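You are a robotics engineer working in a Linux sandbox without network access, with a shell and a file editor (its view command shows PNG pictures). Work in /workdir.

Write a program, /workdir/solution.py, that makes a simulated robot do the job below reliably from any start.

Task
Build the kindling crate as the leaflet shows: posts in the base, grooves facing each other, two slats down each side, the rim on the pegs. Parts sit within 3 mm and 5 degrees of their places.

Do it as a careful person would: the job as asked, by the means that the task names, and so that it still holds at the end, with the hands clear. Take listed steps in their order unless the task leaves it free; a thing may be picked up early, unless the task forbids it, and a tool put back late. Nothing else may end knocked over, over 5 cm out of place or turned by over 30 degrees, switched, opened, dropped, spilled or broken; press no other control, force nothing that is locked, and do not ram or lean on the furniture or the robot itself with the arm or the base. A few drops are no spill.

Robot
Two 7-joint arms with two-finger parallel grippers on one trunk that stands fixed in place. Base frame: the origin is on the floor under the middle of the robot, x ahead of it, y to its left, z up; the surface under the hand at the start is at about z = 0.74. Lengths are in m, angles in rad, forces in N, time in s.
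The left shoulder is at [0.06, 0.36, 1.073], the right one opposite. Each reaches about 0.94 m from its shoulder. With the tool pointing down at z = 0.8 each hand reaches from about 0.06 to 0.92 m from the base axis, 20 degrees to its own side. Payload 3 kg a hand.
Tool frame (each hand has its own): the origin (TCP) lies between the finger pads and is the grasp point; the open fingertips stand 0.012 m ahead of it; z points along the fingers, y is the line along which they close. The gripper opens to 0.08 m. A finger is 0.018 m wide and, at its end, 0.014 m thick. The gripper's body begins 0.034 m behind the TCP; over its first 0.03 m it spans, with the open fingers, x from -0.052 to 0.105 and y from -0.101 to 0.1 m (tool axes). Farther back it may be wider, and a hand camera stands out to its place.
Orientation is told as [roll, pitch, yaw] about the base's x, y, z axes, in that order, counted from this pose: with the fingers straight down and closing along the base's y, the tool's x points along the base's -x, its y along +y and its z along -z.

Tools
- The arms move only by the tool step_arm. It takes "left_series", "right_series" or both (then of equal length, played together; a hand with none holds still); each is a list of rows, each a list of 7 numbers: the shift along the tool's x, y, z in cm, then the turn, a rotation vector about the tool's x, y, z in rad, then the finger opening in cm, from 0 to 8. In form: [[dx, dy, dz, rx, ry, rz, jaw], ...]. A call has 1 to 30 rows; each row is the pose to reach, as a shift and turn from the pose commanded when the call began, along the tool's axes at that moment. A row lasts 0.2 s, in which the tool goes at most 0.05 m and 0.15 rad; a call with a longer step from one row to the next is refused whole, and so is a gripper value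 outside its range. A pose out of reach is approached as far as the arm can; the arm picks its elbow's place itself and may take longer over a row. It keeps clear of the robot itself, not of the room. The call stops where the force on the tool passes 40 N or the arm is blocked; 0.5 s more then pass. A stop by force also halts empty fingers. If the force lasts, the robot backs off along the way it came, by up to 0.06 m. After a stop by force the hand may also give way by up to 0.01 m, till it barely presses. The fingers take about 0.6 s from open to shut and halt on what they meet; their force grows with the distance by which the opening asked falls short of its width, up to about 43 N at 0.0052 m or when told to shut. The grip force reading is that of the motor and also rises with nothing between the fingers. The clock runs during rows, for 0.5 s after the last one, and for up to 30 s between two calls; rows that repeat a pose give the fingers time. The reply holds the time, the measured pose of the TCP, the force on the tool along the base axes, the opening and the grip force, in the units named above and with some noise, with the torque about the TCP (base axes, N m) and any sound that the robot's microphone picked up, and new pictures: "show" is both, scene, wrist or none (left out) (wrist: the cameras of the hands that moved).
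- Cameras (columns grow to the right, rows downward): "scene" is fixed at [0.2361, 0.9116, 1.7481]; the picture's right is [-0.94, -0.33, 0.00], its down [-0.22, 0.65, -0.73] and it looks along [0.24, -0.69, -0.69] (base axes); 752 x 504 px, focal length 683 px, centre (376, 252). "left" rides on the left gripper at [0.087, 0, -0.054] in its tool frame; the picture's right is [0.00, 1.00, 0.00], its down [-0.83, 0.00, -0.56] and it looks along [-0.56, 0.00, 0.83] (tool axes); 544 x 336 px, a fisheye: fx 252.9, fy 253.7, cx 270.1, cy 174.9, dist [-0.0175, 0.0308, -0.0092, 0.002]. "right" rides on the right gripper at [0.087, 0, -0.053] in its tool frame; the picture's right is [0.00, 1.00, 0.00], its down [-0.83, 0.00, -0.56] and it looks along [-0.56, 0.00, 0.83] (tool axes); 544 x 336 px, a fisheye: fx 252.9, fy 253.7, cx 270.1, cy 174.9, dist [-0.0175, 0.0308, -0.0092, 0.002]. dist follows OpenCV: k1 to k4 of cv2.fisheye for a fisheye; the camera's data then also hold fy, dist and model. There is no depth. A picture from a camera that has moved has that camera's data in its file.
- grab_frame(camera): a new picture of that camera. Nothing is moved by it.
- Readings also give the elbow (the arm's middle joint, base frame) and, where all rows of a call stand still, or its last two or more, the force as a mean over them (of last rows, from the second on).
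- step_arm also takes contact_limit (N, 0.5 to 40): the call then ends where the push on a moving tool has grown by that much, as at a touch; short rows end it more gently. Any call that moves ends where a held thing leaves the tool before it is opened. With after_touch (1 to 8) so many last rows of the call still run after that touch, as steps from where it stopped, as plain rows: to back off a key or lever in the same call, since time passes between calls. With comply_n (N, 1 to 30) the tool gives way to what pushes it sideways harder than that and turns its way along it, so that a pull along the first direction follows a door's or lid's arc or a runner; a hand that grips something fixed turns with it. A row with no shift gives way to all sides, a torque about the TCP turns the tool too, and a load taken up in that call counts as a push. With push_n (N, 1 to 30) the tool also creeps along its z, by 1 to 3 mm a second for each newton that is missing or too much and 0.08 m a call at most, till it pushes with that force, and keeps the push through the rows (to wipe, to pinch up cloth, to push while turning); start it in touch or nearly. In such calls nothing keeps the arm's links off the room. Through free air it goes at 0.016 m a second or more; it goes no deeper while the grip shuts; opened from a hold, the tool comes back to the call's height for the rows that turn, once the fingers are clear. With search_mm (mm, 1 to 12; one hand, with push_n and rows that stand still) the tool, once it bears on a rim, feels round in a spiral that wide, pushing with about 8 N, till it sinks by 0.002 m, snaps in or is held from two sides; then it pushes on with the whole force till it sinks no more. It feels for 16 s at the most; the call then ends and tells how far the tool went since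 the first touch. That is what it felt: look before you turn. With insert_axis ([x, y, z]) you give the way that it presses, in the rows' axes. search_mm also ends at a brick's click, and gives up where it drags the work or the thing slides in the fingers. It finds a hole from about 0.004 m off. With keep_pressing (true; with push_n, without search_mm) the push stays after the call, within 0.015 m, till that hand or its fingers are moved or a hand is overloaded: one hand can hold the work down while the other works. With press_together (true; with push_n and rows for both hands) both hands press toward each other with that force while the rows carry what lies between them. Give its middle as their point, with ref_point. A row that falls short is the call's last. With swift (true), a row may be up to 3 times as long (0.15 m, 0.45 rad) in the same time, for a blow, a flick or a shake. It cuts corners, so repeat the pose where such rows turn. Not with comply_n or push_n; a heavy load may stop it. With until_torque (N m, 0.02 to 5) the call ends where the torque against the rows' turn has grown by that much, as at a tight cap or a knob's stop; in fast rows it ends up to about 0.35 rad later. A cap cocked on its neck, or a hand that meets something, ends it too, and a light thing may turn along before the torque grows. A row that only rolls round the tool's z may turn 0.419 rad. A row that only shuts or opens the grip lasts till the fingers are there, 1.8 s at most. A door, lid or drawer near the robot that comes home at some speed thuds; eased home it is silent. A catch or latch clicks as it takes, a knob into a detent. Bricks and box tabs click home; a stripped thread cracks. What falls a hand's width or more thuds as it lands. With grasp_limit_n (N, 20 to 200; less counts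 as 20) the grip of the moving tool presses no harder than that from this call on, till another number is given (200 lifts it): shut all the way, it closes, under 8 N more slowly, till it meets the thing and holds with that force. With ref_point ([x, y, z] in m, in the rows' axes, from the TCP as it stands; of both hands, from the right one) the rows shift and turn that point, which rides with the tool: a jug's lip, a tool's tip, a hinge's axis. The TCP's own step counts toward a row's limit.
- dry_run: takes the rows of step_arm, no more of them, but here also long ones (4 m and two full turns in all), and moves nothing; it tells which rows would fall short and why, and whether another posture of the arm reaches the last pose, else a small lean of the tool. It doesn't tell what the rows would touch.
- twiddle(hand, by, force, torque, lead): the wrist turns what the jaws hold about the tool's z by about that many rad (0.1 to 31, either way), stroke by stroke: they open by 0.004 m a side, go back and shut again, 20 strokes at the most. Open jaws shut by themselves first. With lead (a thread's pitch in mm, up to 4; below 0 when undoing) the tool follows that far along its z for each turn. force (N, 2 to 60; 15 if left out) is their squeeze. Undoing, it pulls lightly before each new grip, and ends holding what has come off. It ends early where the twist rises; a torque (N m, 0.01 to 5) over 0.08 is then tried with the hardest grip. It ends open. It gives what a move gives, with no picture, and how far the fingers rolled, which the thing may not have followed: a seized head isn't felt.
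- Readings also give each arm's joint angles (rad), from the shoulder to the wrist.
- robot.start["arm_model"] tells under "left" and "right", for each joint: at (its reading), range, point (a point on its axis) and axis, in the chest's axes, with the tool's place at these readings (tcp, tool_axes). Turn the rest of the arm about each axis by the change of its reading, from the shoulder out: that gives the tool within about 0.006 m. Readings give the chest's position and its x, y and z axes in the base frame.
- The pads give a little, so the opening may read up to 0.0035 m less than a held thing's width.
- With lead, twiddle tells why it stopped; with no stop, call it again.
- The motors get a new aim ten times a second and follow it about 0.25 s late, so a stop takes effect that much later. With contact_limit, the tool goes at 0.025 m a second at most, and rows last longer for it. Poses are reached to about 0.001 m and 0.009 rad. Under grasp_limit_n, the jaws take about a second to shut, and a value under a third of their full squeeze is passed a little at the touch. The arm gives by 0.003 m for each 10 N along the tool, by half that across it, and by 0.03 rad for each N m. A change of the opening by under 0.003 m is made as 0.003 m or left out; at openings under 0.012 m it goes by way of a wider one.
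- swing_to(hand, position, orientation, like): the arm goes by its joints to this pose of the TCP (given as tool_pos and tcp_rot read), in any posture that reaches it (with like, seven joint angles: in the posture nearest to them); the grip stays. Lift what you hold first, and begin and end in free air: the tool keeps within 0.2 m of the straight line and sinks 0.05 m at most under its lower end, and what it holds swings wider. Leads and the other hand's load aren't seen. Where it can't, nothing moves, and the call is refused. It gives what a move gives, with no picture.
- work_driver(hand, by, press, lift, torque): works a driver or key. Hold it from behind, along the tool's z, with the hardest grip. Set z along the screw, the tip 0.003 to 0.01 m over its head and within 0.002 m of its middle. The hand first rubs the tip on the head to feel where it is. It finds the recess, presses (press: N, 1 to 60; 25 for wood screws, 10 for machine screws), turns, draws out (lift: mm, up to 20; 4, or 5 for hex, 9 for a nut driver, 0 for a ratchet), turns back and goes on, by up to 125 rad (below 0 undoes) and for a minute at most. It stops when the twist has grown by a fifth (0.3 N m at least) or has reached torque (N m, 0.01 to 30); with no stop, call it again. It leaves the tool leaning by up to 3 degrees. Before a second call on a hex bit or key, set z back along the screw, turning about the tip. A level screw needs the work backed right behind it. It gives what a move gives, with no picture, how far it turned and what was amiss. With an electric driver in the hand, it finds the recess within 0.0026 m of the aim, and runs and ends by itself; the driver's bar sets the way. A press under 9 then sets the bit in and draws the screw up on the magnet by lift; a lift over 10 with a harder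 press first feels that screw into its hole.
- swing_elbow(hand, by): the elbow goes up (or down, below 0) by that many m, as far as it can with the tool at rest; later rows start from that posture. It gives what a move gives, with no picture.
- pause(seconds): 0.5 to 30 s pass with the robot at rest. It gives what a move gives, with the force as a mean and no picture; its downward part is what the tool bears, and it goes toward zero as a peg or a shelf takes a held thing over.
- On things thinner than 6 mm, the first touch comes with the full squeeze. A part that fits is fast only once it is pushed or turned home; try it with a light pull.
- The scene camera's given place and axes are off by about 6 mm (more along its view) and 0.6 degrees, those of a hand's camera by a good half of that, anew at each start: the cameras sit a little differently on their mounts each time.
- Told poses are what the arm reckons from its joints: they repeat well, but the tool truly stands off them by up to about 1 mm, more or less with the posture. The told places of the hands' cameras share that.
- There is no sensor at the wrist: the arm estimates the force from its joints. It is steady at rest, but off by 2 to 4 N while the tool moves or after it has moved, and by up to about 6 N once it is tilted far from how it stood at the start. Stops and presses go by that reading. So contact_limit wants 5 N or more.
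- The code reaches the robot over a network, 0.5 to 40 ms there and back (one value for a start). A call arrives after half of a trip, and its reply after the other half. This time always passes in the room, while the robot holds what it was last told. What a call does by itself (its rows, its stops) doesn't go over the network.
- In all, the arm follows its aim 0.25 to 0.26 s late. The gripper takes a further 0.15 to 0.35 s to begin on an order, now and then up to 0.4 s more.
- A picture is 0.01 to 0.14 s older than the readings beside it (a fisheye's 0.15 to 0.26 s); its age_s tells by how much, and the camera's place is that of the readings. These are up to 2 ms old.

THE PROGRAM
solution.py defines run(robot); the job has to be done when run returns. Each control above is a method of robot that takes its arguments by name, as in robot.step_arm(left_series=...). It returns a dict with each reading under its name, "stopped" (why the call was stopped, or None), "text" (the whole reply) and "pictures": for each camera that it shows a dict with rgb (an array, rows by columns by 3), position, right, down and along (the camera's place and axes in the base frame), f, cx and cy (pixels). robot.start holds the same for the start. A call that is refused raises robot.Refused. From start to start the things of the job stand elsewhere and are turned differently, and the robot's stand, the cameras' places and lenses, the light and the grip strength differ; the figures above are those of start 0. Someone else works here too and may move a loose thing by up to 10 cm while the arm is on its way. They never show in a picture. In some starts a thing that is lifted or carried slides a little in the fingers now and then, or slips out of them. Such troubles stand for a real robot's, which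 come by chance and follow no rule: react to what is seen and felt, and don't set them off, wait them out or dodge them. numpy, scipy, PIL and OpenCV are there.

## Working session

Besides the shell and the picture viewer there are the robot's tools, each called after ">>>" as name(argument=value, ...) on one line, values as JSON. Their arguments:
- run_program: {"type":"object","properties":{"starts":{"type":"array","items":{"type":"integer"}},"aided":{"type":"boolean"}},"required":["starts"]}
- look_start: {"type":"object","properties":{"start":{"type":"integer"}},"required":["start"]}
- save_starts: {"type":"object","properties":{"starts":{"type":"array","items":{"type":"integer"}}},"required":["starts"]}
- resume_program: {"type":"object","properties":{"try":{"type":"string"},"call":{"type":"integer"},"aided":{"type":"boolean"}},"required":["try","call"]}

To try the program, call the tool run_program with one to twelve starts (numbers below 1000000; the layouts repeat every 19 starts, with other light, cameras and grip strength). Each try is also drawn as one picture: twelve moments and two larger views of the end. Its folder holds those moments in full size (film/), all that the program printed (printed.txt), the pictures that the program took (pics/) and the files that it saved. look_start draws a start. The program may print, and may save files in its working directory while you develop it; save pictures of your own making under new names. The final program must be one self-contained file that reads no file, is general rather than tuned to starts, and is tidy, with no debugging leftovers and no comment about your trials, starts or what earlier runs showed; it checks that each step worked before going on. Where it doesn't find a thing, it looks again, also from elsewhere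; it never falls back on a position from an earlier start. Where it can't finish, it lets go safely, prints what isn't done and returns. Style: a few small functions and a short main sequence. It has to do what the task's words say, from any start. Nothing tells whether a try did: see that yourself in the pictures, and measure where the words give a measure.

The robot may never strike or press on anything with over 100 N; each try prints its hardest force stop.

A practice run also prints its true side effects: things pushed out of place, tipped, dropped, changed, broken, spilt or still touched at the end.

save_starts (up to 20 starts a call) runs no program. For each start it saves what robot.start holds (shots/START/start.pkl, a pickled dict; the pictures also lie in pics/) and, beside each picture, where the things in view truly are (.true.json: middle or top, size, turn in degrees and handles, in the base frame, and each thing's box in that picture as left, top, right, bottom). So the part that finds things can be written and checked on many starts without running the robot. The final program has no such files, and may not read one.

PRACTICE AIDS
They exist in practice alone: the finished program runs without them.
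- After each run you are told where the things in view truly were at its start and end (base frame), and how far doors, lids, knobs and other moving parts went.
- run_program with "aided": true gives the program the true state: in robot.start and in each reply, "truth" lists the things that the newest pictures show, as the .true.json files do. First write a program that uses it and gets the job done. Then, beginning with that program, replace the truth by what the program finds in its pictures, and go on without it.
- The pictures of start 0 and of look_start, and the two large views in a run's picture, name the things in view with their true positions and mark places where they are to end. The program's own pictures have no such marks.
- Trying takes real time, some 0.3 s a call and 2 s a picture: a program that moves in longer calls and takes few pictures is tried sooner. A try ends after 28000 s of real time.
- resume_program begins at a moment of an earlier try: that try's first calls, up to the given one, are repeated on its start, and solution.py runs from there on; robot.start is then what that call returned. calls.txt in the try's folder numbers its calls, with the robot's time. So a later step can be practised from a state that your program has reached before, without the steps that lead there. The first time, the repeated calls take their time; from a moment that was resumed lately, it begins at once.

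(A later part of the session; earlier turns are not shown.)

```bash
cd /workdir && cat src/50_plan.py src/60_job.py
```

```text
# ---------------------------------------------------------------- planning

@dataclass(eq=False)
class Grasps:
    """The ways to grip a shape: tool poses in its frame, the widths gripped, and what speaks against each."""
    tools: np.ndarray
    widths: np.ndarray
    costs: np.ndarray


JAW_GAP = 14 * MM
HANDLING = 4


def post_grasps():
    for quarter, tilt in product(QUARTERS, (-45, -20, 0, 15, 30, 45)):
        yield quarter @ pose((0, 0, 0.033 - abs(tilt) * 1e-4)) @ pitch(tilt), 0.036, abs(tilt - 3) / 30


def slat_grasps(half):
    shifts = [side * x for x in (4 * MM, 9 * MM, 16 * MM, 26 * MM, 0.7 * half, half - 9 * MM) for side in (1, -1)]
    best_tilt = 20 if half > 0.07 else 0
    for x, z, tilt in product(shifts, (0.012, 0.018), (-45, -30, -15, 0, 10, 20, 30, 45)):
        yield pose((x, 0, z)) @ pitch(tilt), 0.012, abs(tilt - best_tilt) / 30 + 15 * abs(x) + 40 * (z - 0.012)
    for side, tilt in product((1, -1), (-45, 45)):
        yield pose((side * (half - 14 * MM), 0, 0.006)) @ pitch(tilt), 0.012, 2
        yield roll(-90) @ spin((1 - side) * np.pi / 2) @ pose((half - 8 * MM, 0, 0.0105)) @ pitch(tilt), 0.044, 2


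def rim_grasps():
    for k, x, tilt in product(range(4), (-0.03, 0, 0.03), (-20, 0, 20, 35)):
        across = (0.069, 0.104)[k % 2]
        for side in (1, -1):
            where = QUARTERS[k] @ pose((x, side * across, 0.006 + abs(tilt) * 1e-4))
            yield where @ pitch(tilt), 0.036, abs(tilt - 20) / 40 + 20 * abs(x) + 0.8 * (k % 2)


def base_grasps():
    """Pinches of the thin wall between a socket and the edge."""
    for side, quarter in product((1, -1), QUARTERS):
        x, y = (0.1, 0.0835) if abs(quarter[0, 0]) > 0.5 else (0.1185, 0.065)
        yield pose((x, y * side, 0.011)) @ quarter, 0.0105, 0


@cache
def grasps_of(shape):
    """All grasps at which nothing but the pads touches the part."""
    kept = []
    listed = {POST: post_grasps(), RIM: rim_grasps(), BASE: base_grasps()}
    for tool, width, cost in listed.get(shape, slat_grasps(shape.half[0])):
        skin = carry(tool @ DOWN, hand_skin(width + JAW_GAP))[:, None]
        if not ((skin > shape.boxes[:, :3] - 2 * MM) & (skin < shape.boxes[:, 3:] + 2 * MM)).all(2).any():
            kept.append((tool @ DOWN, width, cost + HANDLING))
    return Grasps(*map(np.array, zip(*kept)))


def twins(shape, where):
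    """The poses at which a part looks just the same."""
    turns = [pose()] if shape is POST else QUARTERS[::2] + [pitch(180), roll(180)] * (shape in (LONG, SHORT))
    return [where @ turn for turn in turns]


class Terrain:
    """How high things stand on the bench, as maps with growing margins round them."""

    def __init__(self, fixtures, parts):
        tops = np.maximum(fixtures, heights(parts))
        self.maps = {margin: grown(tops, margin * MM) + BENCH_Z for margin in (0, 3, 9, 24)}
        self.maps[100] = cv2.dilate(tops, np.ones((61, 61), np.uint8)) + BENCH_Z

    def headroom(self, points, margin):
        """How far the points stay above all that stands within the margin of them."""
        cells = np.clip(((points[..., :2] - MAP_CORNER) / CELL + 0.5).astype(int), 0, np.array(MAP_SIZE) - 1)
        return points[..., 2] - self.maps[margin][cells[..., 0], cells[..., 1]]

    def crowding(self, hand, tools, opening):
        """A cost that grows as the hand nears other things, and is infinite where it would touch."""
        skin, wrists = carry_each(tools, hand_skin(opening)), hand.wrists(tools)
        forearm = np.stack([wrists, wrists + 0.12 * unit(hand.shoulder - wrists)], 1)
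        elbow_room = self.headroom(forearm, 100).min(1)
        tips = skin[..., 2] < BENCH_Z + 8 * MM
        cost = sum(price * ((self.headroom(skin, margin) < np.where(tips, 0, above * MM)).any(1))
                   for margin, above, price in ((3, 2, 2.0), (9, 6, 0.7), (24, 8, 0.2)))
        touching = (self.headroom(skin, 0).min(1) < 0.5 * MM) | (elbow_room < 0.065)
        return np.where(touching, np.inf, cost + 2 * (elbow_room < 0.085))

    def costs(self, hand, grasps, where, gap=JAW_GAP):
        """What it costs this hand to use each of the grasps on a part at this pose."""
        tools = where @ grasps.tools
        costs = hand.strain(tools) + hand.strain(raised(tools, 0.14))
        for width in set(grasps.widths):
            live = np.isfinite(costs) & (grasps.widths == width)
            if live.any():
                costs[live] += self.crowding(hand, tools[live], width + gap)
        return costs

    def free_spots(self, radius):
        """The roomiest spots on the bench, if they are at least so wide, each with a cost."""
        room = CELL * cv2.distanceTransform((self.maps[0] < BENCH_Z + MM).astype(np.uint8), cv2.DIST_L2, 5)
        inland = (abs(MAP[..., 0] - 0.53) < 0.23) & (abs(MAP[..., 1]) < 0.5) & (room > radius)
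        worth = np.where(inland, np.minimum(room, 0.13) + 0.1 - 0.1 * norm(MAP - (0.5, 0), axis=2), 0)
        for _ in range(7):
            cell = np.unravel_index(worth.argmax(), MAP_SIZE)
            if worth[cell] > 0:
                yield MAP[cell], 10 * (0.23 - worth[cell])
            worth[norm(MAP - MAP[cell], axis=2) < 0.12] = 0


@dataclass(eq=False)
class Stop:
    """A pose at which a part can be put down, and what it costs to get it into the crate from there."""
    pose: np.ndarray
    onward: float = 0
    slot: Slot = None


def waystations(shape, hands, goals, terrain, later):
    """Stops on the bench where the part can be gripped anew, or by the other hand."""
    grasps = grasps_of(shape)
    rests = [pose()] if shape in (POST, RIM) else [pose(), pitch(90), pitch(-90)]
    spots = later.free_spots(norm(shape.half[:2]) + 8 * MM)
    stops = [Stop(resting(shape, pose((*spot, 0), (0, 0, k * np.pi / 4)) @ rest), cost + 3 * (rest[2, 2] < 0.5))
             for (spot, cost), rest, k in product(spots, rests, range(8))]
    costs = np.array([[later.costs(hand, grasps, stop.pose) for hand in hands] for stop in stops]
                     + [[terrain.costs(hand, grasps, goal.pose) for hand in hands] for goal in goals])
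    onward = np.r_[np.full(len(stops), np.inf), [goal.onward for goal in goals]]
    for _ in range(3):
        carrying = (costs + onward[:, None, None]).min(0) + grasps.costs
        onward[:len(stops)] = (costs + carrying).min((1, 2))[:len(stops)] + [stop.onward for stop in stops]
    return [Stop(stop.pose, cost) for stop, cost in zip(stops, onward) if np.isfinite(cost)]


def laybys(part, terrain):
    """Stops at which a held part is put down just as it hangs in the fingers."""
    return [Stop(resting(part.shape, pose((*spot, 0)) @ quarter @ DOWN @ part.pose), cost + 10 * HANDLING)
            for (spot, cost), quarter in product(terrain.free_spots(norm(part.shape.half)), QUARTERS)]


@dataclass(eq=False)
class Pick:
    """A way to pick a part up: the tool's pose in the part's frame, and the part's pose once gripped."""
    cost: float
    part: Part = None
    hand: Hand = None
    tool: np.ndarray = None
    gripped: np.ndarray = None
    width: float = 0
    opening: float = 0


def best_pick(part, hands, terrain, stops=None):
    """The cheapest way to pick the part up for one of the stops. A far slat may be tipped by the pads."""
    grasps, picks = grasps_of(part.shape), []
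    on_edge = part.shape in (LONG, SHORT) and abs(part.pose[2, 2]) > 0.99 and part.pose[2, 3] < BENCH_Z + 0.03
    for hand in hands:
        onward = np.min([terrain.costs(hand, grasps, stop.pose) + stop.onward for stop in stops or []]
                        + [np.full(len(grasps.costs), 0 if stops is None else np.inf)], axis=0)
        for where, lean in product(twins(part.shape, part.pose), (0, 18, -18, 33, -33) if on_edge else (0,)):
            where = where @ pose((0, 0, 0.011)) @ roll(lean) @ pose((0, 0, -0.011))
            gap = JAW_GAP + abs(lean) * 0.3 * MM
            costs = terrain.costs(hand, grasps, where, gap) + grasps.costs + onward + abs(lean) / 5
            k = costs.argmin()
            picks.append(Pick(costs[k], part, hand, inv(part.pose) @ where @ grasps.tools[k], inv(grasps.tools[k]),
                              grasps.widths[k], grasps.widths[k] + gap))
    return min(picks, key=lambda pick: pick.cost)


# ---------------------------------------------------------------- looking round

class Job:
    """The hands, and all that is known about the bench."""

    def __init__(self, robot):
        self.hands = [Hand(robot, "left", 1), Hand(robot, "right", -1)]
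        self.base = Part(BASE, pose())
        self.parts = [self.base]
        self.fixtures = np.zeros(MAP_SIZE, np.float32)
        self.stale = True
        self.outlooks = cycle((0, -1.2, 0.9))

    def holder(self):
        return next((hand for hand in self.hands if hand.load), None)

    def seat(self, slot):
        return self.base.pose @ slot.place

    def loose(self):
        return [part for part in self.parts[1:] if not part.slot and not part.held]

    def open_slots(self, course):
        return [slot for slot in course if all(part.slot is not slot for part in self.parts)]

    def walls(self):
        return [Part(slot.shape, self.seat(slot)) for course in COURSES[:3] for slot in course]

    def terrain(self, without=None, built=False):
        """The bench without one part; as it is, or as if the crate's walls were built."""
        return Terrain(self.fixtures, [part for part in self.parts if part is not without] + self.walls() * built)


def travel(job, hand, goal, rest=4):
    """Goes to the goal, or to above it, high enough to pass over posts and the leaflet."""
    for other in job.hands:
        if other is not hand and goal is not hand.home and not near(other.aim, other.home, 0.1, 0.3):
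            travel(job, other, other.home, 0)
    skin = hand_skin(0.04)
    if hand.load:
        skin = np.r_[skin, carry(hand.load.pose, hand.load.shape.points)]
    way = np.array([hand.aim, *hand.arc(hand.aim, goal)])
    terrain = Terrain(np.maximum(job.fixtures, 0.128), job.parts)
    needed = way[:, 2, 3] + 0.02 - terrain.headroom(carry_each(way, skin), 24).min(1)
    bends = [at_height(end, max(z, end[2, 3]))
             for end, z in ((hand.aim, 0), (hand.aim, needed.max()), (goal, needed.max()), (goal, needed[-1]))]
    if not hand.follow([row for leg in pairwise(bends) for row in hand.arc(*leg)] + bends[-1:] * rest):
        raise Setback(f"the {hand.name} hand was stopped on its way")


def view(job, hand, tool):
    """A shot from this pose of the tool, drawn in toward the shoulder if it is out of reach."""
    polar = hand.to_polar(tool)
    polar[5] = np.clip(polar[5], -2.4, 2.4)
    tools = np.array([hand.from_polar(polar + share * (np.r_[0, 0.5, polar[2:]] - polar))
                      for share in np.linspace(0, 1, 21)])
    travel(job, hand, tools[hand.strain(tools).argmin()])
    return hand.shot()


def facing(point, yaw, tilt, distance):
    """The tool's pose at which its camera looks at the point."""
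    camera = spin(yaw) @ pitch(tilt) @ DOWN @ MOUNT
    camera[:3, 3] = point - distance * camera[:3, 2]
    return camera @ inv(MOUNT)


def overview(job, yaw):
    """Shots of the whole bench."""
    spots = ((0.42, 0.45, 14), (0.68, 0.45, 6), (0.68, 0.15, 6), (0.42, 0.15, 14))
    return [view(job, hand, pose((x, y * hand.side, 1.08), (0, 0, yaw * hand.side)) @ pitch(tilt) @ DOWN)
            for hand in job.hands for x, y, tilt in spots]


def find_base(job, solid):
    for where, score in likely_poses(BASE, UPRIGHT[BASE], solid):
        if score > 0.5:
            job.base.pose = max(twins(RIM, where), key=lambda twin: twin[:3, 0] @ job.base.pose[:3, 0])
            return
    raise Setback("the base was not found")


def calibrate(job, hand, shots):
    """Finds how the camera sits on the hand, from shots of the base; adds its own to them."""
    middle = job.base.pose[:3, 3] * (1, 0.5, 1)
    middle[0] = min(middle[0], 0.62)
    shots += [view(job, hand, facing(middle, yaw * hand.side, tilt, 0.28))
              for yaw, tilt in ((-1.7, 17), (-0.5, 0), (-0.5, 29), (0.9, 17))]
    own = [shot for shot in shots if shot.hand is hand]
    hand.mount = hand.mount @ fit([job.base], own[-6:], (), COARSE, LARGE_MOVE, MOUNT_PLAY)
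    for shot in own:
        shot.remount()
    if support(job.base, own[-4:]) < DOUBTFUL:
        hand.mount = MOUNT
        raise Setback("the base does not look as it should")


def take_stock(job):
    """Looks over the whole bench and finds every part that is neither built in nor held."""
    shots = overview(job, next(job.outlooks))
    if support(job.base, best_shots(job.base, shots), job.parts) < DOUBTFUL:
        find_base(job, carve(shots)[0])
    for hand in job.hands[::-1]:
        if hand.mount is MOUNT:
            calibrate(job, hand, shots)
    refit(job.base, best_shots(job.base, shots), job.parts)
    for part in job.loose():
        if refit(part, best_shots(part, shots), job.parts) < SURE:
            job.parts.remove(part)
    solid, bare = carve(shots)
    for shape, rest in [*UPRIGHT.items(), *FALLEN.items()]:
        find(shape, rest, solid, shots, job.parts)
    if not job.fixtures.any():
        job.fixtures = fixtures_round(bare, job.parts)
    if len(job.parts) < sum(KIT.values()):
        raise Setback("not every part was found")
    job.stale = False
```

```bash
cd /workdir && cat src/70_work.py src/80_main.py; cat dev/hook.py
```

```text
# ---------------------------------------------------------------- picking up

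def confirm(job, part, shots):
    expected = part.pose
    if refit(part, shots, job.parts, drift=SMALL_MOVE) < DOUBTFUL or not near(part.pose, expected, 8 * MM, 0.15):
        raise Setback(f"a {part.shape.name} is not where it was")


def grip(job, pick):
    """Measures the part on the way down to it, and shuts the fingers on it."""
    hand, part = pick.hand, pick.part
    hand.jaw = pick.opening
    shots = [view(job, hand, part.pose @ pick.tool @ pose((0, 0.05, -0.11)))]
    confirm(job, part, shots)
    travel(job, hand, part.pose @ pick.tool, 0)
    top = carry(part.pose, part.shape.corners)[:, 2].max()
    hand.move(at_height(part.pose @ pick.tool, top + 0.03), STEADY, rest=4)
    shots.append(hand.shot())
    confirm(job, part, shots)
    hand.move(at_height(part.pose @ pick.tool, top + 0.02))
    if not hand.move(part.pose @ pick.tool, GENTLE, contact_limit=TOUCH):
        raise Setback(f"the fingers met something over a {part.shape.name}")
    hand.set_jaw(0)
    if not -5 * MM < hand.opening - pick.width < 2 * MM:
        hand.set_jaw(pick.opening)
        raise Setback(f"the fingers missed a {part.shape.name}")


def pick_up(job, pick):
    """Grips the part, notes how it sits in the fingers, and lifts it."""
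    grip(job, pick)
    hand, part = pick.hand, pick.part
    hand.load, hand.load_shot = part, hand.shot()
    stood = inv(hand.load_shot.tool) @ part.pose
    along_pads = offset(inv(pick.tool), stood) * (1, 0, 1, 0, 1, 0)
    part.held, part.pose, part.play = True, nudged(pick.gripped, along_pads), IN_FINGERS[part.shape]
    share = refit(part, [hand.load_shot], [])
    hand.move(raised(hand.aim, 0.03), 0.01)
    if share < DOUBTFUL or not near(part.pose, stood, 2 * MM, 0.05):
        inspect_load(job, hand)


def has_slid(hand, shot):
    """Whether the edges that cross the held part have moved in the picture since it was measured."""
    _, pixels, normals, outline = seen_edges(hand.load, shot, shot.camera, [], True)
    before, clarity = edge_gaps(hand.load_shot, pixels, normals, outline, 2.5)
    now, clarity_now = edge_gaps(shot, pixels + before[:, None] * normals, normals, outline, 1.5)
    gone = np.average((abs(now) > 1.2) | (clarity_now < 0.2), weights=clarity * (abs(normals[:, 1]) > 0.7) + 1e-6)
    return gone > (0.6 if hand.load.play is EDGE_ON else 0.25)


def inspect_load(job, hand):
    """Shows the held part to the other hand's camera, to find how it has slid or swung on the pads."""
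    other, part = job.hands[hand is job.hands[0]], hand.load
    hand.load_shot = view(job, hand, pose((0.5, 0.08 * hand.side, 0.97)) @ pitch(10) @ DOWN)
    lookout = facing(hand.aim[:3, 3] - (0, 0, 0.03), hand.side * np.pi / 2, -28, 0.34)
    other.jaw = 0.08
    other.follow(other.arc(other.aim, lookout) + [lookout] * 4)
    side = other.shot()
    side.tool = hand.load_shot.tool
    part.play = SLID
    refit(part, [side], [], [pitch(swing) @ part.pose for swing in (12, -12, 25, -25, 40, -40, 60, -60, 80, -80)])
    fit([part], [side, hand.load_shot], (), COARSE, OTHER_HAND)
    part.play = IN_FINGERS[part.shape]


def check_load(job, hand, shot):
    if hand.opening < EMPTY:
        raise Setback(f"a {hand.load.shape.name} slipped out of the fingers")
    if has_slid(hand, shot):
        inspect_load(job, hand)
        raise Snag(f"a {hand.load.shape.name} slid in the fingers")
    fit([hand.load], [shot])


# ---------------------------------------------------------------- putting down

# The corner that leads a part into its slot (mm), and how far the part pitches and rolls toward it (degrees).
LEADS = {POST: ((10.5, 10.5, -63), 12, 12), LONG: ((88, 6, -22), 1.8, 25), SHORT: ((53, 6, -22), 3, 25),
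         RIM: ((0, 0, 0), 0, 0)}
# That corner's way from over the opening (mm), with the shares of the pitch and the roll that are left.
ENTRY = np.array([[-2, -2.5, 8, 1, 1], [-2, -2.5, -2, 1, 1], [2.2, -2.5, -2, 1, 1], [2.2, -2.5, -2, 0, 1],
                  [0, 1.2, -2, 0, 1], [0, 2, -2, 0, 0], [0, 0, -2, 0, 0], [0, 0, -8, 0, 0]])


def way_in(slot, sides):
    """Poses in the slot's frame: one corner dips in and finds two walls, and the part is righted along them."""
    corner, full_pitch, full_roll = LEADS[slot.shape]
    corner = np.multiply(corner, (*sides, 1)) * MM
    steps = np.concatenate([np.linspace(*leg, 7) for leg in pairwise(ENTRY)])
    return np.array([pose(corner + np.r_[np.sign(corner[:2]) * (x, y), z] * MM + (0, 0, slot.depth))
                     @ pitch(sides[0] * full_pitch * pitched) @ roll(-sides[1] * full_roll * rolled) @ pose(-corner)
                     for x, y, z, pitched, rolled in steps])


def holding_cost(terrain, hand, where):
    """What it costs to bring the held part to this pose."""
    grasp = Grasps(inv(hand.load.pose)[None], np.round([hand.opening], 3), np.zeros(1))
    return terrain.costs(hand, grasp, where)[0]


def measure_crate(job, shots):
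    posts = [part for part in job.parts if part.slot in SOCKETS]
    for post in posts:
        post.local = post.slot.place
    fit([job.base, *posts], shots, job.parts, COARSE[2:])
    if np.concatenate([edge_hits(part, shots, job.parts)[0] for part in [job.base, *posts]]).mean() < 0.5:
        raise Setback("the crate is not where it was")


def lower_in(hand, way, home):
    """Feels the part along its way in and slides it home; False if it catches."""
    if not hand.follow(way + way[-1:] * 3, contact_limit=TOUCH) or has_slid(hand, hand.shot()):
        return False
    if hand.move(raised(home, 0.005), GENTLE, contact_limit=TOUCH):
        hand.move(home, CREEP, contact_limit=TOUCH)
    return hand.tool[2, 3] < home[2, 3] + 2.5 * MM


def let_go(job, hand, where, play):
    """Opens the fingers and lifts them off the part; returns shots of it from two sides."""
    part = hand.load
    hand.set_jaw(hand.opening + JAW_GAP)
    hand.load, part.held, part.pose, part.play = None, False, where, play
    hand.move(raised(hand.aim, 0.03), 0.01)
    over = hand.aim
    return [view(job, hand, over @ pose((0, aside, -0.06))) for aside in (0.06, -0.06)]


def insert(job, hand, stop):
    """Puts the held part into its slot, and checks that it sits there."""
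    part, slot, terrain = hand.load, stop.slot, job.terrain()
    turn = pose(turn=offset(pose(), inv(job.seat(slot)) @ stop.pose)[3:])
    way = min((way_in(slot, sides) @ turn for sides in product((1, -1), (1, -1))),
              key=lambda way: holding_cost(terrain, hand, job.seat(slot) @ way[7]))
    shots = [view(job, hand, raised(job.seat(slot) @ turn, slot.depth + 0.04) @ inv(part.pose))]
    check_load(job, hand, shots[-1])
    measure_crate(job, shots)
    travel(job, hand, job.seat(slot) @ way[0] @ inv(part.pose), 0)
    hand.move(job.seat(slot) @ way[0] @ inv(part.pose), STEADY, rest=4)
    shots.append(hand.shot())
    check_load(job, hand, shots[-1])
    measure_crate(job, shots)
    home = raised(job.seat(slot), hang(slot)) @ turn @ inv(part.pose)
    if not lower_in(hand, list(job.seat(slot) @ way @ inv(part.pose)), home):
        hand.move(at_height(hand.aim, home[2, 3] + slot.depth + 0.02), GENTLE)
        raise Snag(f"a {part.shape.name} caught on its way in")
    shots = let_go(job, hand, job.seat(slot) @ turn, LET_GO)
    measure_crate(job, shots)
    part.pose = job.seat(slot) @ turn
    if refit(part, shots, job.parts) < DOUBTFUL or not near(part.pose, job.seat(slot) @ turn, 2.5 * MM, 0.07):
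        raise Setback(f"a {part.shape.name} does not sit in its place")
    job.parts[job.parts.index(part)] = Part(part.shape, part.pose, IN_CRATE, job.base, slot)


def set_down(job, hand, stop):
    """Stands the held part on a free spot of the bench."""
    part = hand.load
    travel(job, hand, stop.pose @ inv(part.pose), 0)
    hand.move(raised(stop.pose, 0.03) @ inv(part.pose), STEADY, rest=4)
    check_load(job, hand, hand.shot())
    if hand.move(raised(stop.pose, 0.006) @ inv(part.pose), GENTLE, contact_limit=TOUCH):
        hand.move(raised(stop.pose, -0.7 * MM) @ inv(part.pose), CREEP, contact_limit=TOUCH)
    confirm(job, part, let_go(job, hand, stop.pose, ON_BENCH))


# ---------------------------------------------------------------- the order of work

PATIENCE = 14


def site_cost(job, where):
    """How hard the hardest slat's place is to reach with the base at this pose."""
    tools = [np.array(twins(RIM, raised(where @ slot.place, 0.02))) @ DOWN for slot in COURSES[1]]
    return max(min(hand.strain(both).min() for hand in job.hands) for both in tools)


def draw_base_in(job):
    """If the hands cannot reach all round the base, slides it a little nearer."""
    terrain, base = job.terrain(job.base), job.base
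    shifts = [pose((-far * np.cos(angle), far * np.sin(angle), 0))
              for far, angle in product((0.042, 0.03), np.radians([0, 20, -20, 40, -40]))]
    for goal in (shift @ base.pose for shift in shifts):
        clear = terrain.headroom(carry(raised(goal, 2 * MM), BASE.points), 3).min() > 0
        if clear and site_cost(job, goal) < site_cost(job, base.pose) - 0.6:
            pick = best_pick(base, job.hands, terrain, [Stop(goal)])
            if np.isfinite(pick.cost):
                grip(job, pick)
                pick.hand.move(goal @ pick.tool, GENTLE, contact_limit=2 * TOUCH)
                pick.hand.set_jaw(pick.opening)
                base.pose = goal
                return confirm(job, base, [view(job, pick.hand, facing(goal[:3, 3], 0, 15, 0.3))])


def goals_for(job, shape):
    """The next open places in the crate for a part of this shape."""
    slots = next(filter(None, ([slot for slot in job.open_slots(course) if slot.shape is shape] for course in COURSES)))
    return [Stop(where, 0, slot) for slot in slots for where in twins(shape, raised(job.seat(slot), hang(slot)))]


def detours_for(job, part):
    return waystations(part.shape, job.hands, goals_for(job, part.shape), job.terrain(part), job.terrain(part, True))


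def shut_in(job, part):
    """Whether the crate's walls, once built, would leave no room to grip the part."""
    walls = Terrain(job.fixtures, [job.base, *job.walls()])
    return part.shape is not POST and not np.isfinite(best_pick(part, job.hands, walls).cost)


def choose_pick(job, slots):
    """First any part that would be shut in; else the one that is the easiest to bring to one of the slots."""
    def cheapest(parts, stops_for):
        picks = [best_pick(part, job.hands, job.terrain(part), stops_for(part)) for part in parts]
        return min([Pick(np.inf), *picks], key=lambda pick: pick.cost)

    rescue = cheapest([part for part in job.loose() if shut_in(job, part)], lambda part: detours_for(job, part))
    if np.isfinite(rescue.cost):
        return rescue
    due = [part for part in job.loose() if any(slot.shape is part.shape for slot in slots)]
    pick = cheapest(due, lambda part: goals_for(job, part.shape))
    if pick.cost > 2.5 * HANDLING:
        pick = min(pick, cheapest(due, lambda part: detours_for(job, part)), key=lambda pick: pick.cost)
    if not np.isfinite(pick.cost):
        raise Setback("no part that is needed can be gripped")
    return pick


def deliver(job, hand, slots):
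    """Puts the held part into one of the slots or, if it must wait or be gripped anew, on the bench."""
    terrain = job.terrain()

    def cost(stop):
        return holding_cost(terrain, hand, stop.pose) + stop.onward

    stops = [goal for goal in goals_for(job, hand.load.shape) if goal.slot in slots]
    if all(cost(stop) > HANDLING for stop in stops):
        stops += detours_for(job, hand.load) + laybys(hand.load, terrain)
    stop = min(stops, key=cost)
    if not np.isfinite(cost(stop)):
        raise Setback(f"there is no room to put a {hand.load.shape.name} down")
    (insert if stop.slot else set_down)(job, hand, stop)


def work_on(job, slots):
    """Moves one part toward the slots."""
    if not job.holder():
        if len(job.open_slots(SOCKETS)) == 4:
            draw_base_in(job)
        pick_up(job, choose_pick(job, slots))
    deliver(job, job.holder(), slots)


def forget_lost_load(job):
    hand = job.holder()
    if hand:
        hand.read(hand.robot.pause(seconds=1.5))
        if hand.opening < EMPTY:
            job.parts.remove(hand.load)
            hand.load = None


def fill_one(job, course):
    """Works until one more slot of the course is filled; False if that keeps failing."""
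    slots = job.open_slots(course)
    for _ in range(PATIENCE):
        try:
            if job.stale:
                take_stock(job)
            work_on(job, slots)
        except Setback as setback:
            print(f"Trying again: {setback}.")
            job.stale |= not isinstance(setback, Snag)
            forget_lost_load(job)
        if job.open_slots(course) != slots:
            return True
    return False


def run(robot):
    job = Job(robot)
    all(fill_one(job, course) for course in COURSES for _ in course)
    for hand in job.hands:
        travel(job, hand, hand.home, 0)


# ======== dev hook
import time as _time, pickle as _pickle, traceback as _tb, builtins as _b
np.set_printoptions(precision=2, suppress=True, linewidth=200)
_L = open('log.txt', 'w'); _S = dict(n=0, t=0, truth=None, pics=0); _REC = []; _META = {}
def _log(*a):
    _b.print('[%d %.0fs]' % (_S['n'], _S['t']), *a, file=_L, flush=True)
def print(*a):
    _log('PRINT', *a); _b.print('[%d]' % _S['n'], *a)
def _o(a, b): return np.round(offset(a, b) * 1000, 1)
def _p(a): return '(%.4f %.4f %.4f | %.1f %.1f %.1f)' % (*a[:3, 3], *Rotation.from_matrix(a[:3, :3]).as_euler('xyz', degrees=True))
class _Robot:
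    def __init__(s, r): s.r = r; s.start = r.start; s.Refused = r.Refused
    def __getattr__(s, k):
        def f(**kw):
            _S['n'] += 1
            o = getattr(s.r, k)(**kw)
            _S['t'] = o.get('t', _S['t']); _S['last'] = o if 't' in o else _S.get('last')
            if o.get('truth'): _S['truth'] = o['truth']
            if o.get('stopped'): _log('STOPPED', o['stopped'])
            for l in o['text'].split('\n'):
                if l.split(':')[0] not in o and l != 'taken' and l.strip(): _log('TEXT', l[:200])
            if 'sound' in o: _log('SOUND', o['sound'])
            if 'contact_limit' in kw:
                h = 'left' if 'left_series' in kw else 'right'
                _log('   guarded', len(kw[h + '_series']), 'pos', o[h + '_tool_pos'], 'F', o[h + '_ft_force'], 'w', o[h + '_gripper_width'])
            return o
        return f
_si = Shot.__init__
def _shot_init(s, hand, picture, opening):
    _si(s, hand, picture, opening); _S['pics'] += 1; s.id = _S['pics']
    _META[s.id] = dict({k: v for k, v in picture.items() if k != 'rgb'}, hand=hand.name, opening=opening, cast=hand.cast, call=_S['n'], truth=_S['truth'], aim=hand.aim, read=hand.tool)
Shot.__init__ = _shot_init
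def _snap(p): return (p.shape.name, p.pose.copy(), p.play, p.held, bool(p.slot))
def _wrap(name, before=None, after=None):
    f = globals()[name]
    def g(*a, **k):
        c = before(*a, **k) if before else None
        r = None
        try:
            r = f(*a, **k); return r
        finally:
            if after: after(c, r, *a, **k)
    globals()[name] = g
def _rb(part, shots, others, *a, **k):
    _REC.append(dict(kind='refit', n=_S['n'], part=_snap(part), shots=[(s.id, s.hand.mount) for s in shots], others=[_snap(o) for o in others if o is not part])); return part.pose
def _ra(c, r, part, shots, *a, **k):
    _REC[-1]['out'] = part.pose
    if not _S.get('quiet'): _log('  refit#%d' % (len(_REC) - 1), part.shape.name, 'held' if part.held else '', [s.id for s in shots], 'sup %.2f' % (r or 0), _o(c, part.pose))
_wrap('refit', _rb, _ra)
def _cb(job, shots, *a):
    _REC.append(dict(kind='crate', n=_S['n'], shots=[(s.id, s.hand.mount) for s in shots], others=[_snap(o) for o in job.parts])); return job.base.pose
def _ca(c, r, job, shots, *a):
    _REC[-1]['outs'] = [_snap(o) for o in job.parts]
    fr = [job.base] + [p for p in job.parts if p.slot in SOCKETS]
    h = np.concatenate([edge_hits(p, shots, job.parts)[0] for p in fr])
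    _log('  crate#%d' % (len(_REC) - 1), [s.id for s in shots], 'hits %.2f/%d' % (h.mean(), len(h)), _o(c, job.base.pose), *[_o(p.slot.place, p.local)[[0, 1, 5]] for p in fr[1:]])
_wrap('measure_crate', _cb, _ca)
def _sb(job, *a): _S['quiet'] = True; _S['job'] = job; _log('TAKE STOCK from shot', _S['pics'] + 1)
def _sa(c, r, job, *a):
    _S['quiet'] = False
    _REC.append(dict(kind='stock', n=_S['n'], others=[_snap(o) for o in job.parts], fixtures=job.fixtures.astype(np.float16), mounts=[h.mount for h in job.hands]))
    for p in job.parts:
        if not p.slot: _log('   ', p.shape.name, _p(p.pose), 'held' * p.held)
    _log('    stock#%d mounts' % (len(_REC) - 1), *[_o(MOUNT, h.mount) for h in job.hands])
_wrap('take_stock', _sb, _sa)
_wrap('grip', lambda job, k: _log('PICK', k.part.shape.name, _p(k.part.pose), k.hand.name, 'cost %.1f' % k.cost, 'grasp', _p(k.tool @ DOWN)),
      lambda c, r, job, k: _log('  gripped w', k.hand.opening, 'F', _S['last'][k.hand.name + '_gripper_force']))
_wrap('insert', lambda job, h, s: _log('INSERT', s.slot.shape.name, s.slot.place[:3, 3] * 1000, h.name, 'polar', h.to_polar(s.pose @ inv(h.load.pose))))
_wrap('set_down', lambda job, h, s: _log('SET DOWN', h.load.shape.name, _p(s.pose), h.name, 'onward %.1f' % s.onward))
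def _ha(c, r, hand, shot):
    _, px, nm, ol = seen_edges(hand.load, shot, shot.camera, [], True)
    (a, cl), (b, _) = (edge_gaps(s, px, nm, ol, 5) for s in (hand.load_shot, shot)); k = (abs(nm[:, 1]) > .7) & (cl > .5)
    _REC.append(dict(kind='slid', n=_S['n'], part=_snap(hand.load), out=hand.load.pose, shots=[(s.id, s.hand.mount) for s in (hand.load_shot, shot)], others=[]))
    _log('  slid#%d' % (len(_REC) - 1), r, [hand.load_shot.id, shot.id], k.sum(), np.percentile(abs(b - a)[k], [30, 65, 90]) if k.any() else '')
_wrap('has_slid', None, _ha)
_wrap('inspect_load', lambda job, h: h.load.pose, lambda c, r, job, h: _log('  INSPECT', _o(c, h.load.pose)))
PATIENCE = 6
_run = run
def run(robot):
    t0 = _time.time(); c0 = _time.process_time()
    try: _run(_Robot(robot))
    except Exception: print(_tb.format_exc()[-900:])
    finally:
        _b.print('calls', _S['n'], 'pics', _S['pics'], 'real %.0f cpu %.0f' % (_time.time() - t0, _time.process_time() - c0), 'seated', sum(bool(p.slot) for p in _S['job'].parts))
        _pickle.dump((_META, _REC), open('rec.pkl', 'wb'))
```

```bash
cd /workdir && cat dev/mock.py; cat dev/ed.py; cat dev/rp.py
```

```text
"""Kinematic mock with a box renderer: checks program logic only."""
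import sys,os,types,pickle,numpy as np,cv2
sys.path.insert(0,'/workdir/dev')
from lay import truth
from off import true_parts
from numpy.linalg import inv,norm
from scipy.spatial.transform import Rotation as Rot
class Refused(Exception): pass
class Mock:
    Refused=Refused
    def __init__(s,m,st,event=None):
        s.m=m;d=pickle.load(open(f'/workdir/shots/{st}/start.pkl','rb'));s.parts=true_parts(m,truth(st));s.t=0;s.rng=np.random.default_rng(st);s.event=event;s.warned=set()
        s.tool={h:m.pose(d[h+'_tool_pos'])@m.DOWN for h in('left','right')};s.jaw={h:.08 for h in s.tool};s.held={h:None for h in s.tool}
        s.cam={h:{k:v for k,v in d['pictures'][h].items() if k!='rgb'} for h in s.tool};s.rays={};s.n=0;s.grips=0
        s.mount={h:m.MOUNT@m.pose(s.rng.normal(0,.002,3),s.rng.normal(0,.004,3)) for h in s.tool}
        for h,c in s.cam.items():
            v,u=np.indices((336,544));x=(u-c['cx'])/c['f'];y=(v-c['cy'])/c['fy'];r=np.hypot(x,y)+1e-9;a=np.linspace(0,1.6,999)
            t=np.interp(r,a*np.polyval(np.r_[c['dist'][::-1],1],a*a),a);s.rays[h]=np.dstack([x/r*np.sin(t),y/r*np.sin(t),np.cos(t)]).reshape(-1,3).astype(np.float32)
        s.start=dict(s.reply(),pictures={h:s.pic(h) for h in s.tool});s.start['chest position']=d['chest position']
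        s.hands={h:m.Hand(s,h,k) for h,k in(('left',1),('right',-1))}
    def pic(s,h):
        m=s.m;C=s.tool[h]@s.mount[h];R=s.rays[h]@C[:3,:3].T.astype(np.float32);e=C[:3,3]
        z=np.where(R[:,2]<-.01,(.74-e[2])/np.minimum(R[:,2],-.01),9);P=e+R*z[:,None]
        im=np.where(((abs(P[:,0]-.61)<.4)&(abs(P[:,1])<.7)&(z<9))[:,None],np.float32([60,110,180]),np.float32([140,130,125]))
        for i,p in enumerate(s.parts):
            c=p.pose[:3,3]-e;rad=norm(p.shape.half);k=np.nonzero(R@(c/norm(c))>(np.sqrt(1-(rad/norm(c))**2) if norm(c)>rad else -1))[0]
            r=(R[k]@p.pose[:3,:3]+1e-9).T;o=m.carry(inv(p.pose),e)
            for b in p.shape.boxes:
                lo=(b[:3]-o)[:,None]/r;hi=(b[3:]-o)[:,None]/r;a=np.minimum(lo,hi);en=a.max(0);ok=(en<np.maximum(lo,hi).min(0))&(en>0)&(en<z[k])
                z[k[ok]]=en[ok];hz=e[2]+en[ok]*R[k[ok],2]
                im[k[ok]]=(np.array([.6,.78,1])[a[:,ok].argmax(0)]*(.78+.1*(i%3))*(.8+np.clip(hz-.74,0,.13)*2))[:,None]*[225,190,150]
        im=im.reshape(336,544,3);im[-14:]=200;im=cv2.GaussianBlur(im,(0,0),.8).astype(np.uint8);T=s.tool[h]@m.MOUNT
        s.n+=1;cv2.imwrite('pics/%03d_%s.png'%(max(s.n-2,0),h),im[...,::-1])
        return dict(s.cam[h],rgb=im,position=T[:3,3],right=T[:3,0],down=T[:3,1],along=T[:3,2])
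    def reply(s,stopped=None):
        o=dict(t=s.t,stopped=stopped,text='')
        for h,T in s.tool.items():
            o.update({h+'_tool_pos':T[:3,3].round(4).tolist(),h+'_tcp_rot':Rot.from_matrix((T@s.m.DOWN)[:3,:3]).as_euler('xyz').tolist(),h+'_gripper_width':s.jaw[h],h+'_gripper_force':0,h+'_ft_force':[0,0,0]})
        return o
    def warn(s,*a):
        if (s.grips,a[:2]) not in s.warned: s.warned.add((s.grips,a[:2]));s.m.print('MOCK',*a)
    def grab_frame(s,camera): return dict(stopped=None,text='taken',pictures={camera:s.pic(camera)})
    def pause(s,seconds): return s.reply()
    def inside(s,P,p,shrink=0):
        q=s.m.carry(inv(p.pose),P)[:,None];return ((q>p.shape.boxes[:,:3]+shrink)&(q<p.shape.boxes[:,3:]-shrink)).all(2).any(1)
    def step_arm(s,left_series=None,right_series=None,**kw):
        m=s.m;h='left' if left_series else 'right';rows=left_series or right_series;T0=s.tool[h];assert 1<=len(rows)<=30
        for r in rows:
            T=T0@m.pose(np.array(r[:3])/100,r[3:6]);s.t+=.2
            if not m.near(T,s.tool[h],.05,.15) or not 0<=r[6]<=8: raise Refused(str(m.offset(T,s.tool[h])))
            if not .22<norm(s.hands[h].wrists(T[None])[0]-s.hands[h].shoulder)<.717: s.warn('reach',h,T[:3,3]);break
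            s.tool[h]=T;j=r[6]/100
            if s.held[h] and j>s.jaw[h]:
                p=s.held[h][0];s.held[h]=None
                if p.shape is m.SHORT and abs(p.pose[2,3]-.783)<.002: p.pose=m.at_height(p.pose,.78)
            if not s.held[h]:
                y=np.linspace(-.5,.5,161)*s.jaw[h];s.jaw[h]=j
                for p in s.parts if j==0 else ():
                    k=sum(s.inside(m.carry(T,np.c_[y*0+x,y,y*0+z]),p) for x in(-.0085,.0085) for z in(.005,.0115))>0
                    if k.any():
                        L=inv(T)@p.pose;ax=abs(L[1,:3]).argmax();n=L[:3,ax]*np.sign(L[1,ax]);w=np.ptp(y[k])
                        L=m.pose(turn=np.cross(n,(0,1,0))/np.sinc(np.arccos(min(n[1],1))/np.pi))@m.pose((0,-(y[k].max()+y[k].min())/2,0))@L
                        if p.shape in(m.LONG,m.SHORT) and ax==1: w=.012;L[1,3]=0
                        s.held[h]=[p,L];s.jaw[h]=w;s.grips+=1
            if s.held[h]: s.held[h][0].pose=T@s.held[h][1]
            skin=m.carry(T,m.hand_skin(round(s.jaw[h],3)));load=s.held[h] and s.held[h][0]
            for p in s.parts:
                if p is not load and norm(p.pose[:3,3]-T[:3,3])<.3:
                    if s.inside(skin,p,.0003).any(): s.warn('hand hits',p.shape.name,T[:3,3])
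                    if load and s.inside(m.carry(load.pose,load.shape.points),p,.0025).any(): s.warn('load hits',p.shape.name,T[:3,3])
            if skin[:,2].min()<.74: s.warn('hand hits','bench')
            O=s.tool['left' if h=='right' else 'right']
            if norm(O[:3,3]-T[:3,3])<.3 and norm(skin[::3,None]-m.carry(O,m.hand_skin(.08))[::3],axis=2).min()<.03: s.warn('hands','close')
            if s.event and s.event(s,h): return s.reply('lost')
        return s.reply()
    def score(s):
        m=s.m;b=[p for p in s.parts if p.shape is m.BASE][0]
        return sum(any(p.shape is sl.shape and any(m.near(w,b.pose@sl.place,.003,.087) for w in m.twins(p.shape,p.pose)) for p in s.parts) for c in m.COURSES for sl in c)
def go(st,event=None,prep=None,tag=''):
    d=f'/workdir/runs/mock{st}{tag}';os.system(f'rm -rf {d};mkdir -p {d}/pics');os.chdir(d)
    m=types.ModuleType('sol');sys.modules['sol']=m;exec(compile(open('/workdir/solution.py').read(),'/workdir/solution.py','exec'),m.__dict__)
    r=Mock(m,st,event)
    if prep: prep(r)
    m.run(r);print('== start',st,tag,'score',r.score(),flush=True)
if __name__=='__main__':
    for st in sys.argv[1:]: go(int(st))
def sub(p,*pairs):
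    p='/workdir/'+p;s=open(p).read()
    for a,b in zip(pairs[::2],pairs[1::2]):
        if isinstance(a,tuple):
            i=s.index(a[0]);j=s.index(a[1],i) if a[1] else len(s);s=s[:i]+b+s[j:]
        else:
            assert a in s,(p,a);s=s.replace(a,b)
    open(p,'w').write(s)
from off import *
import cv2,json,os
from mont import mont
class Run:
    def __init__(s,name,m=None):
        s.m=m or load();s.dir=f'/workdir/runs/{name}';s.meta,s.rec=pickle.load(open(s.dir+'/rec.pkl','rb'))
        fs=sorted([f for f in glob.glob(s.dir+'/pics/*.png') if not os.path.basename(f).startswith('000')],key=lambda f:int(os.path.basename(f).split('_')[0]))
        assert len(fs)==len(s.meta),(len(fs),len(s.meta))
        s.files=dict(zip(sorted(s.meta),fs));s.shapes={k.name:k for k in s.m.KIT}
        s.mounts=dict(zip(('left','right'),[r for r in s.rec if r['kind']=='stock'][-1]['mounts']))
    def shot(s,i,mount=None):
        d=dict(s.meta[i]);d['rgb']=cv2.imread(s.files[i])[...,::-1];h=H(s.m,d['hand']);h.cast=d['cast'];h.mount=s.mounts[d['hand']] if mount is None else mount
        o=s.m.Shot(h,d,d['opening']);o.id=i;return o
    def part(s,t):
        p=s.m.Part(s.shapes[t[0]],t[1],t[2]);p.held=t[3];p.slot=t[4] or None;return p
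    def get(s,k):
        r=s.rec[k];return (s.part(r['part']) if 'part' in r else None),[s.shot(*x) for x in r.get('shots',[])],[s.part(o) for o in r.get('outs',r['others'])]
    def pics(s,k,scale=2):
        p,shots,o=s.get(k)
        if p: p.pose=s.rec[k]['out'];o=o+[p]
        return [draw(s.m,x,o,scale) for x in shots]
if __name__=='__main__':
    r=Run(sys.argv[1]);ims=sum([r.pics(int(k)) for k in sys.argv[2:]],[])
    mont(ims,2 if len(ims)>1 else 1,'../view/a.png',1 if len(ims)<3 else .75)
```

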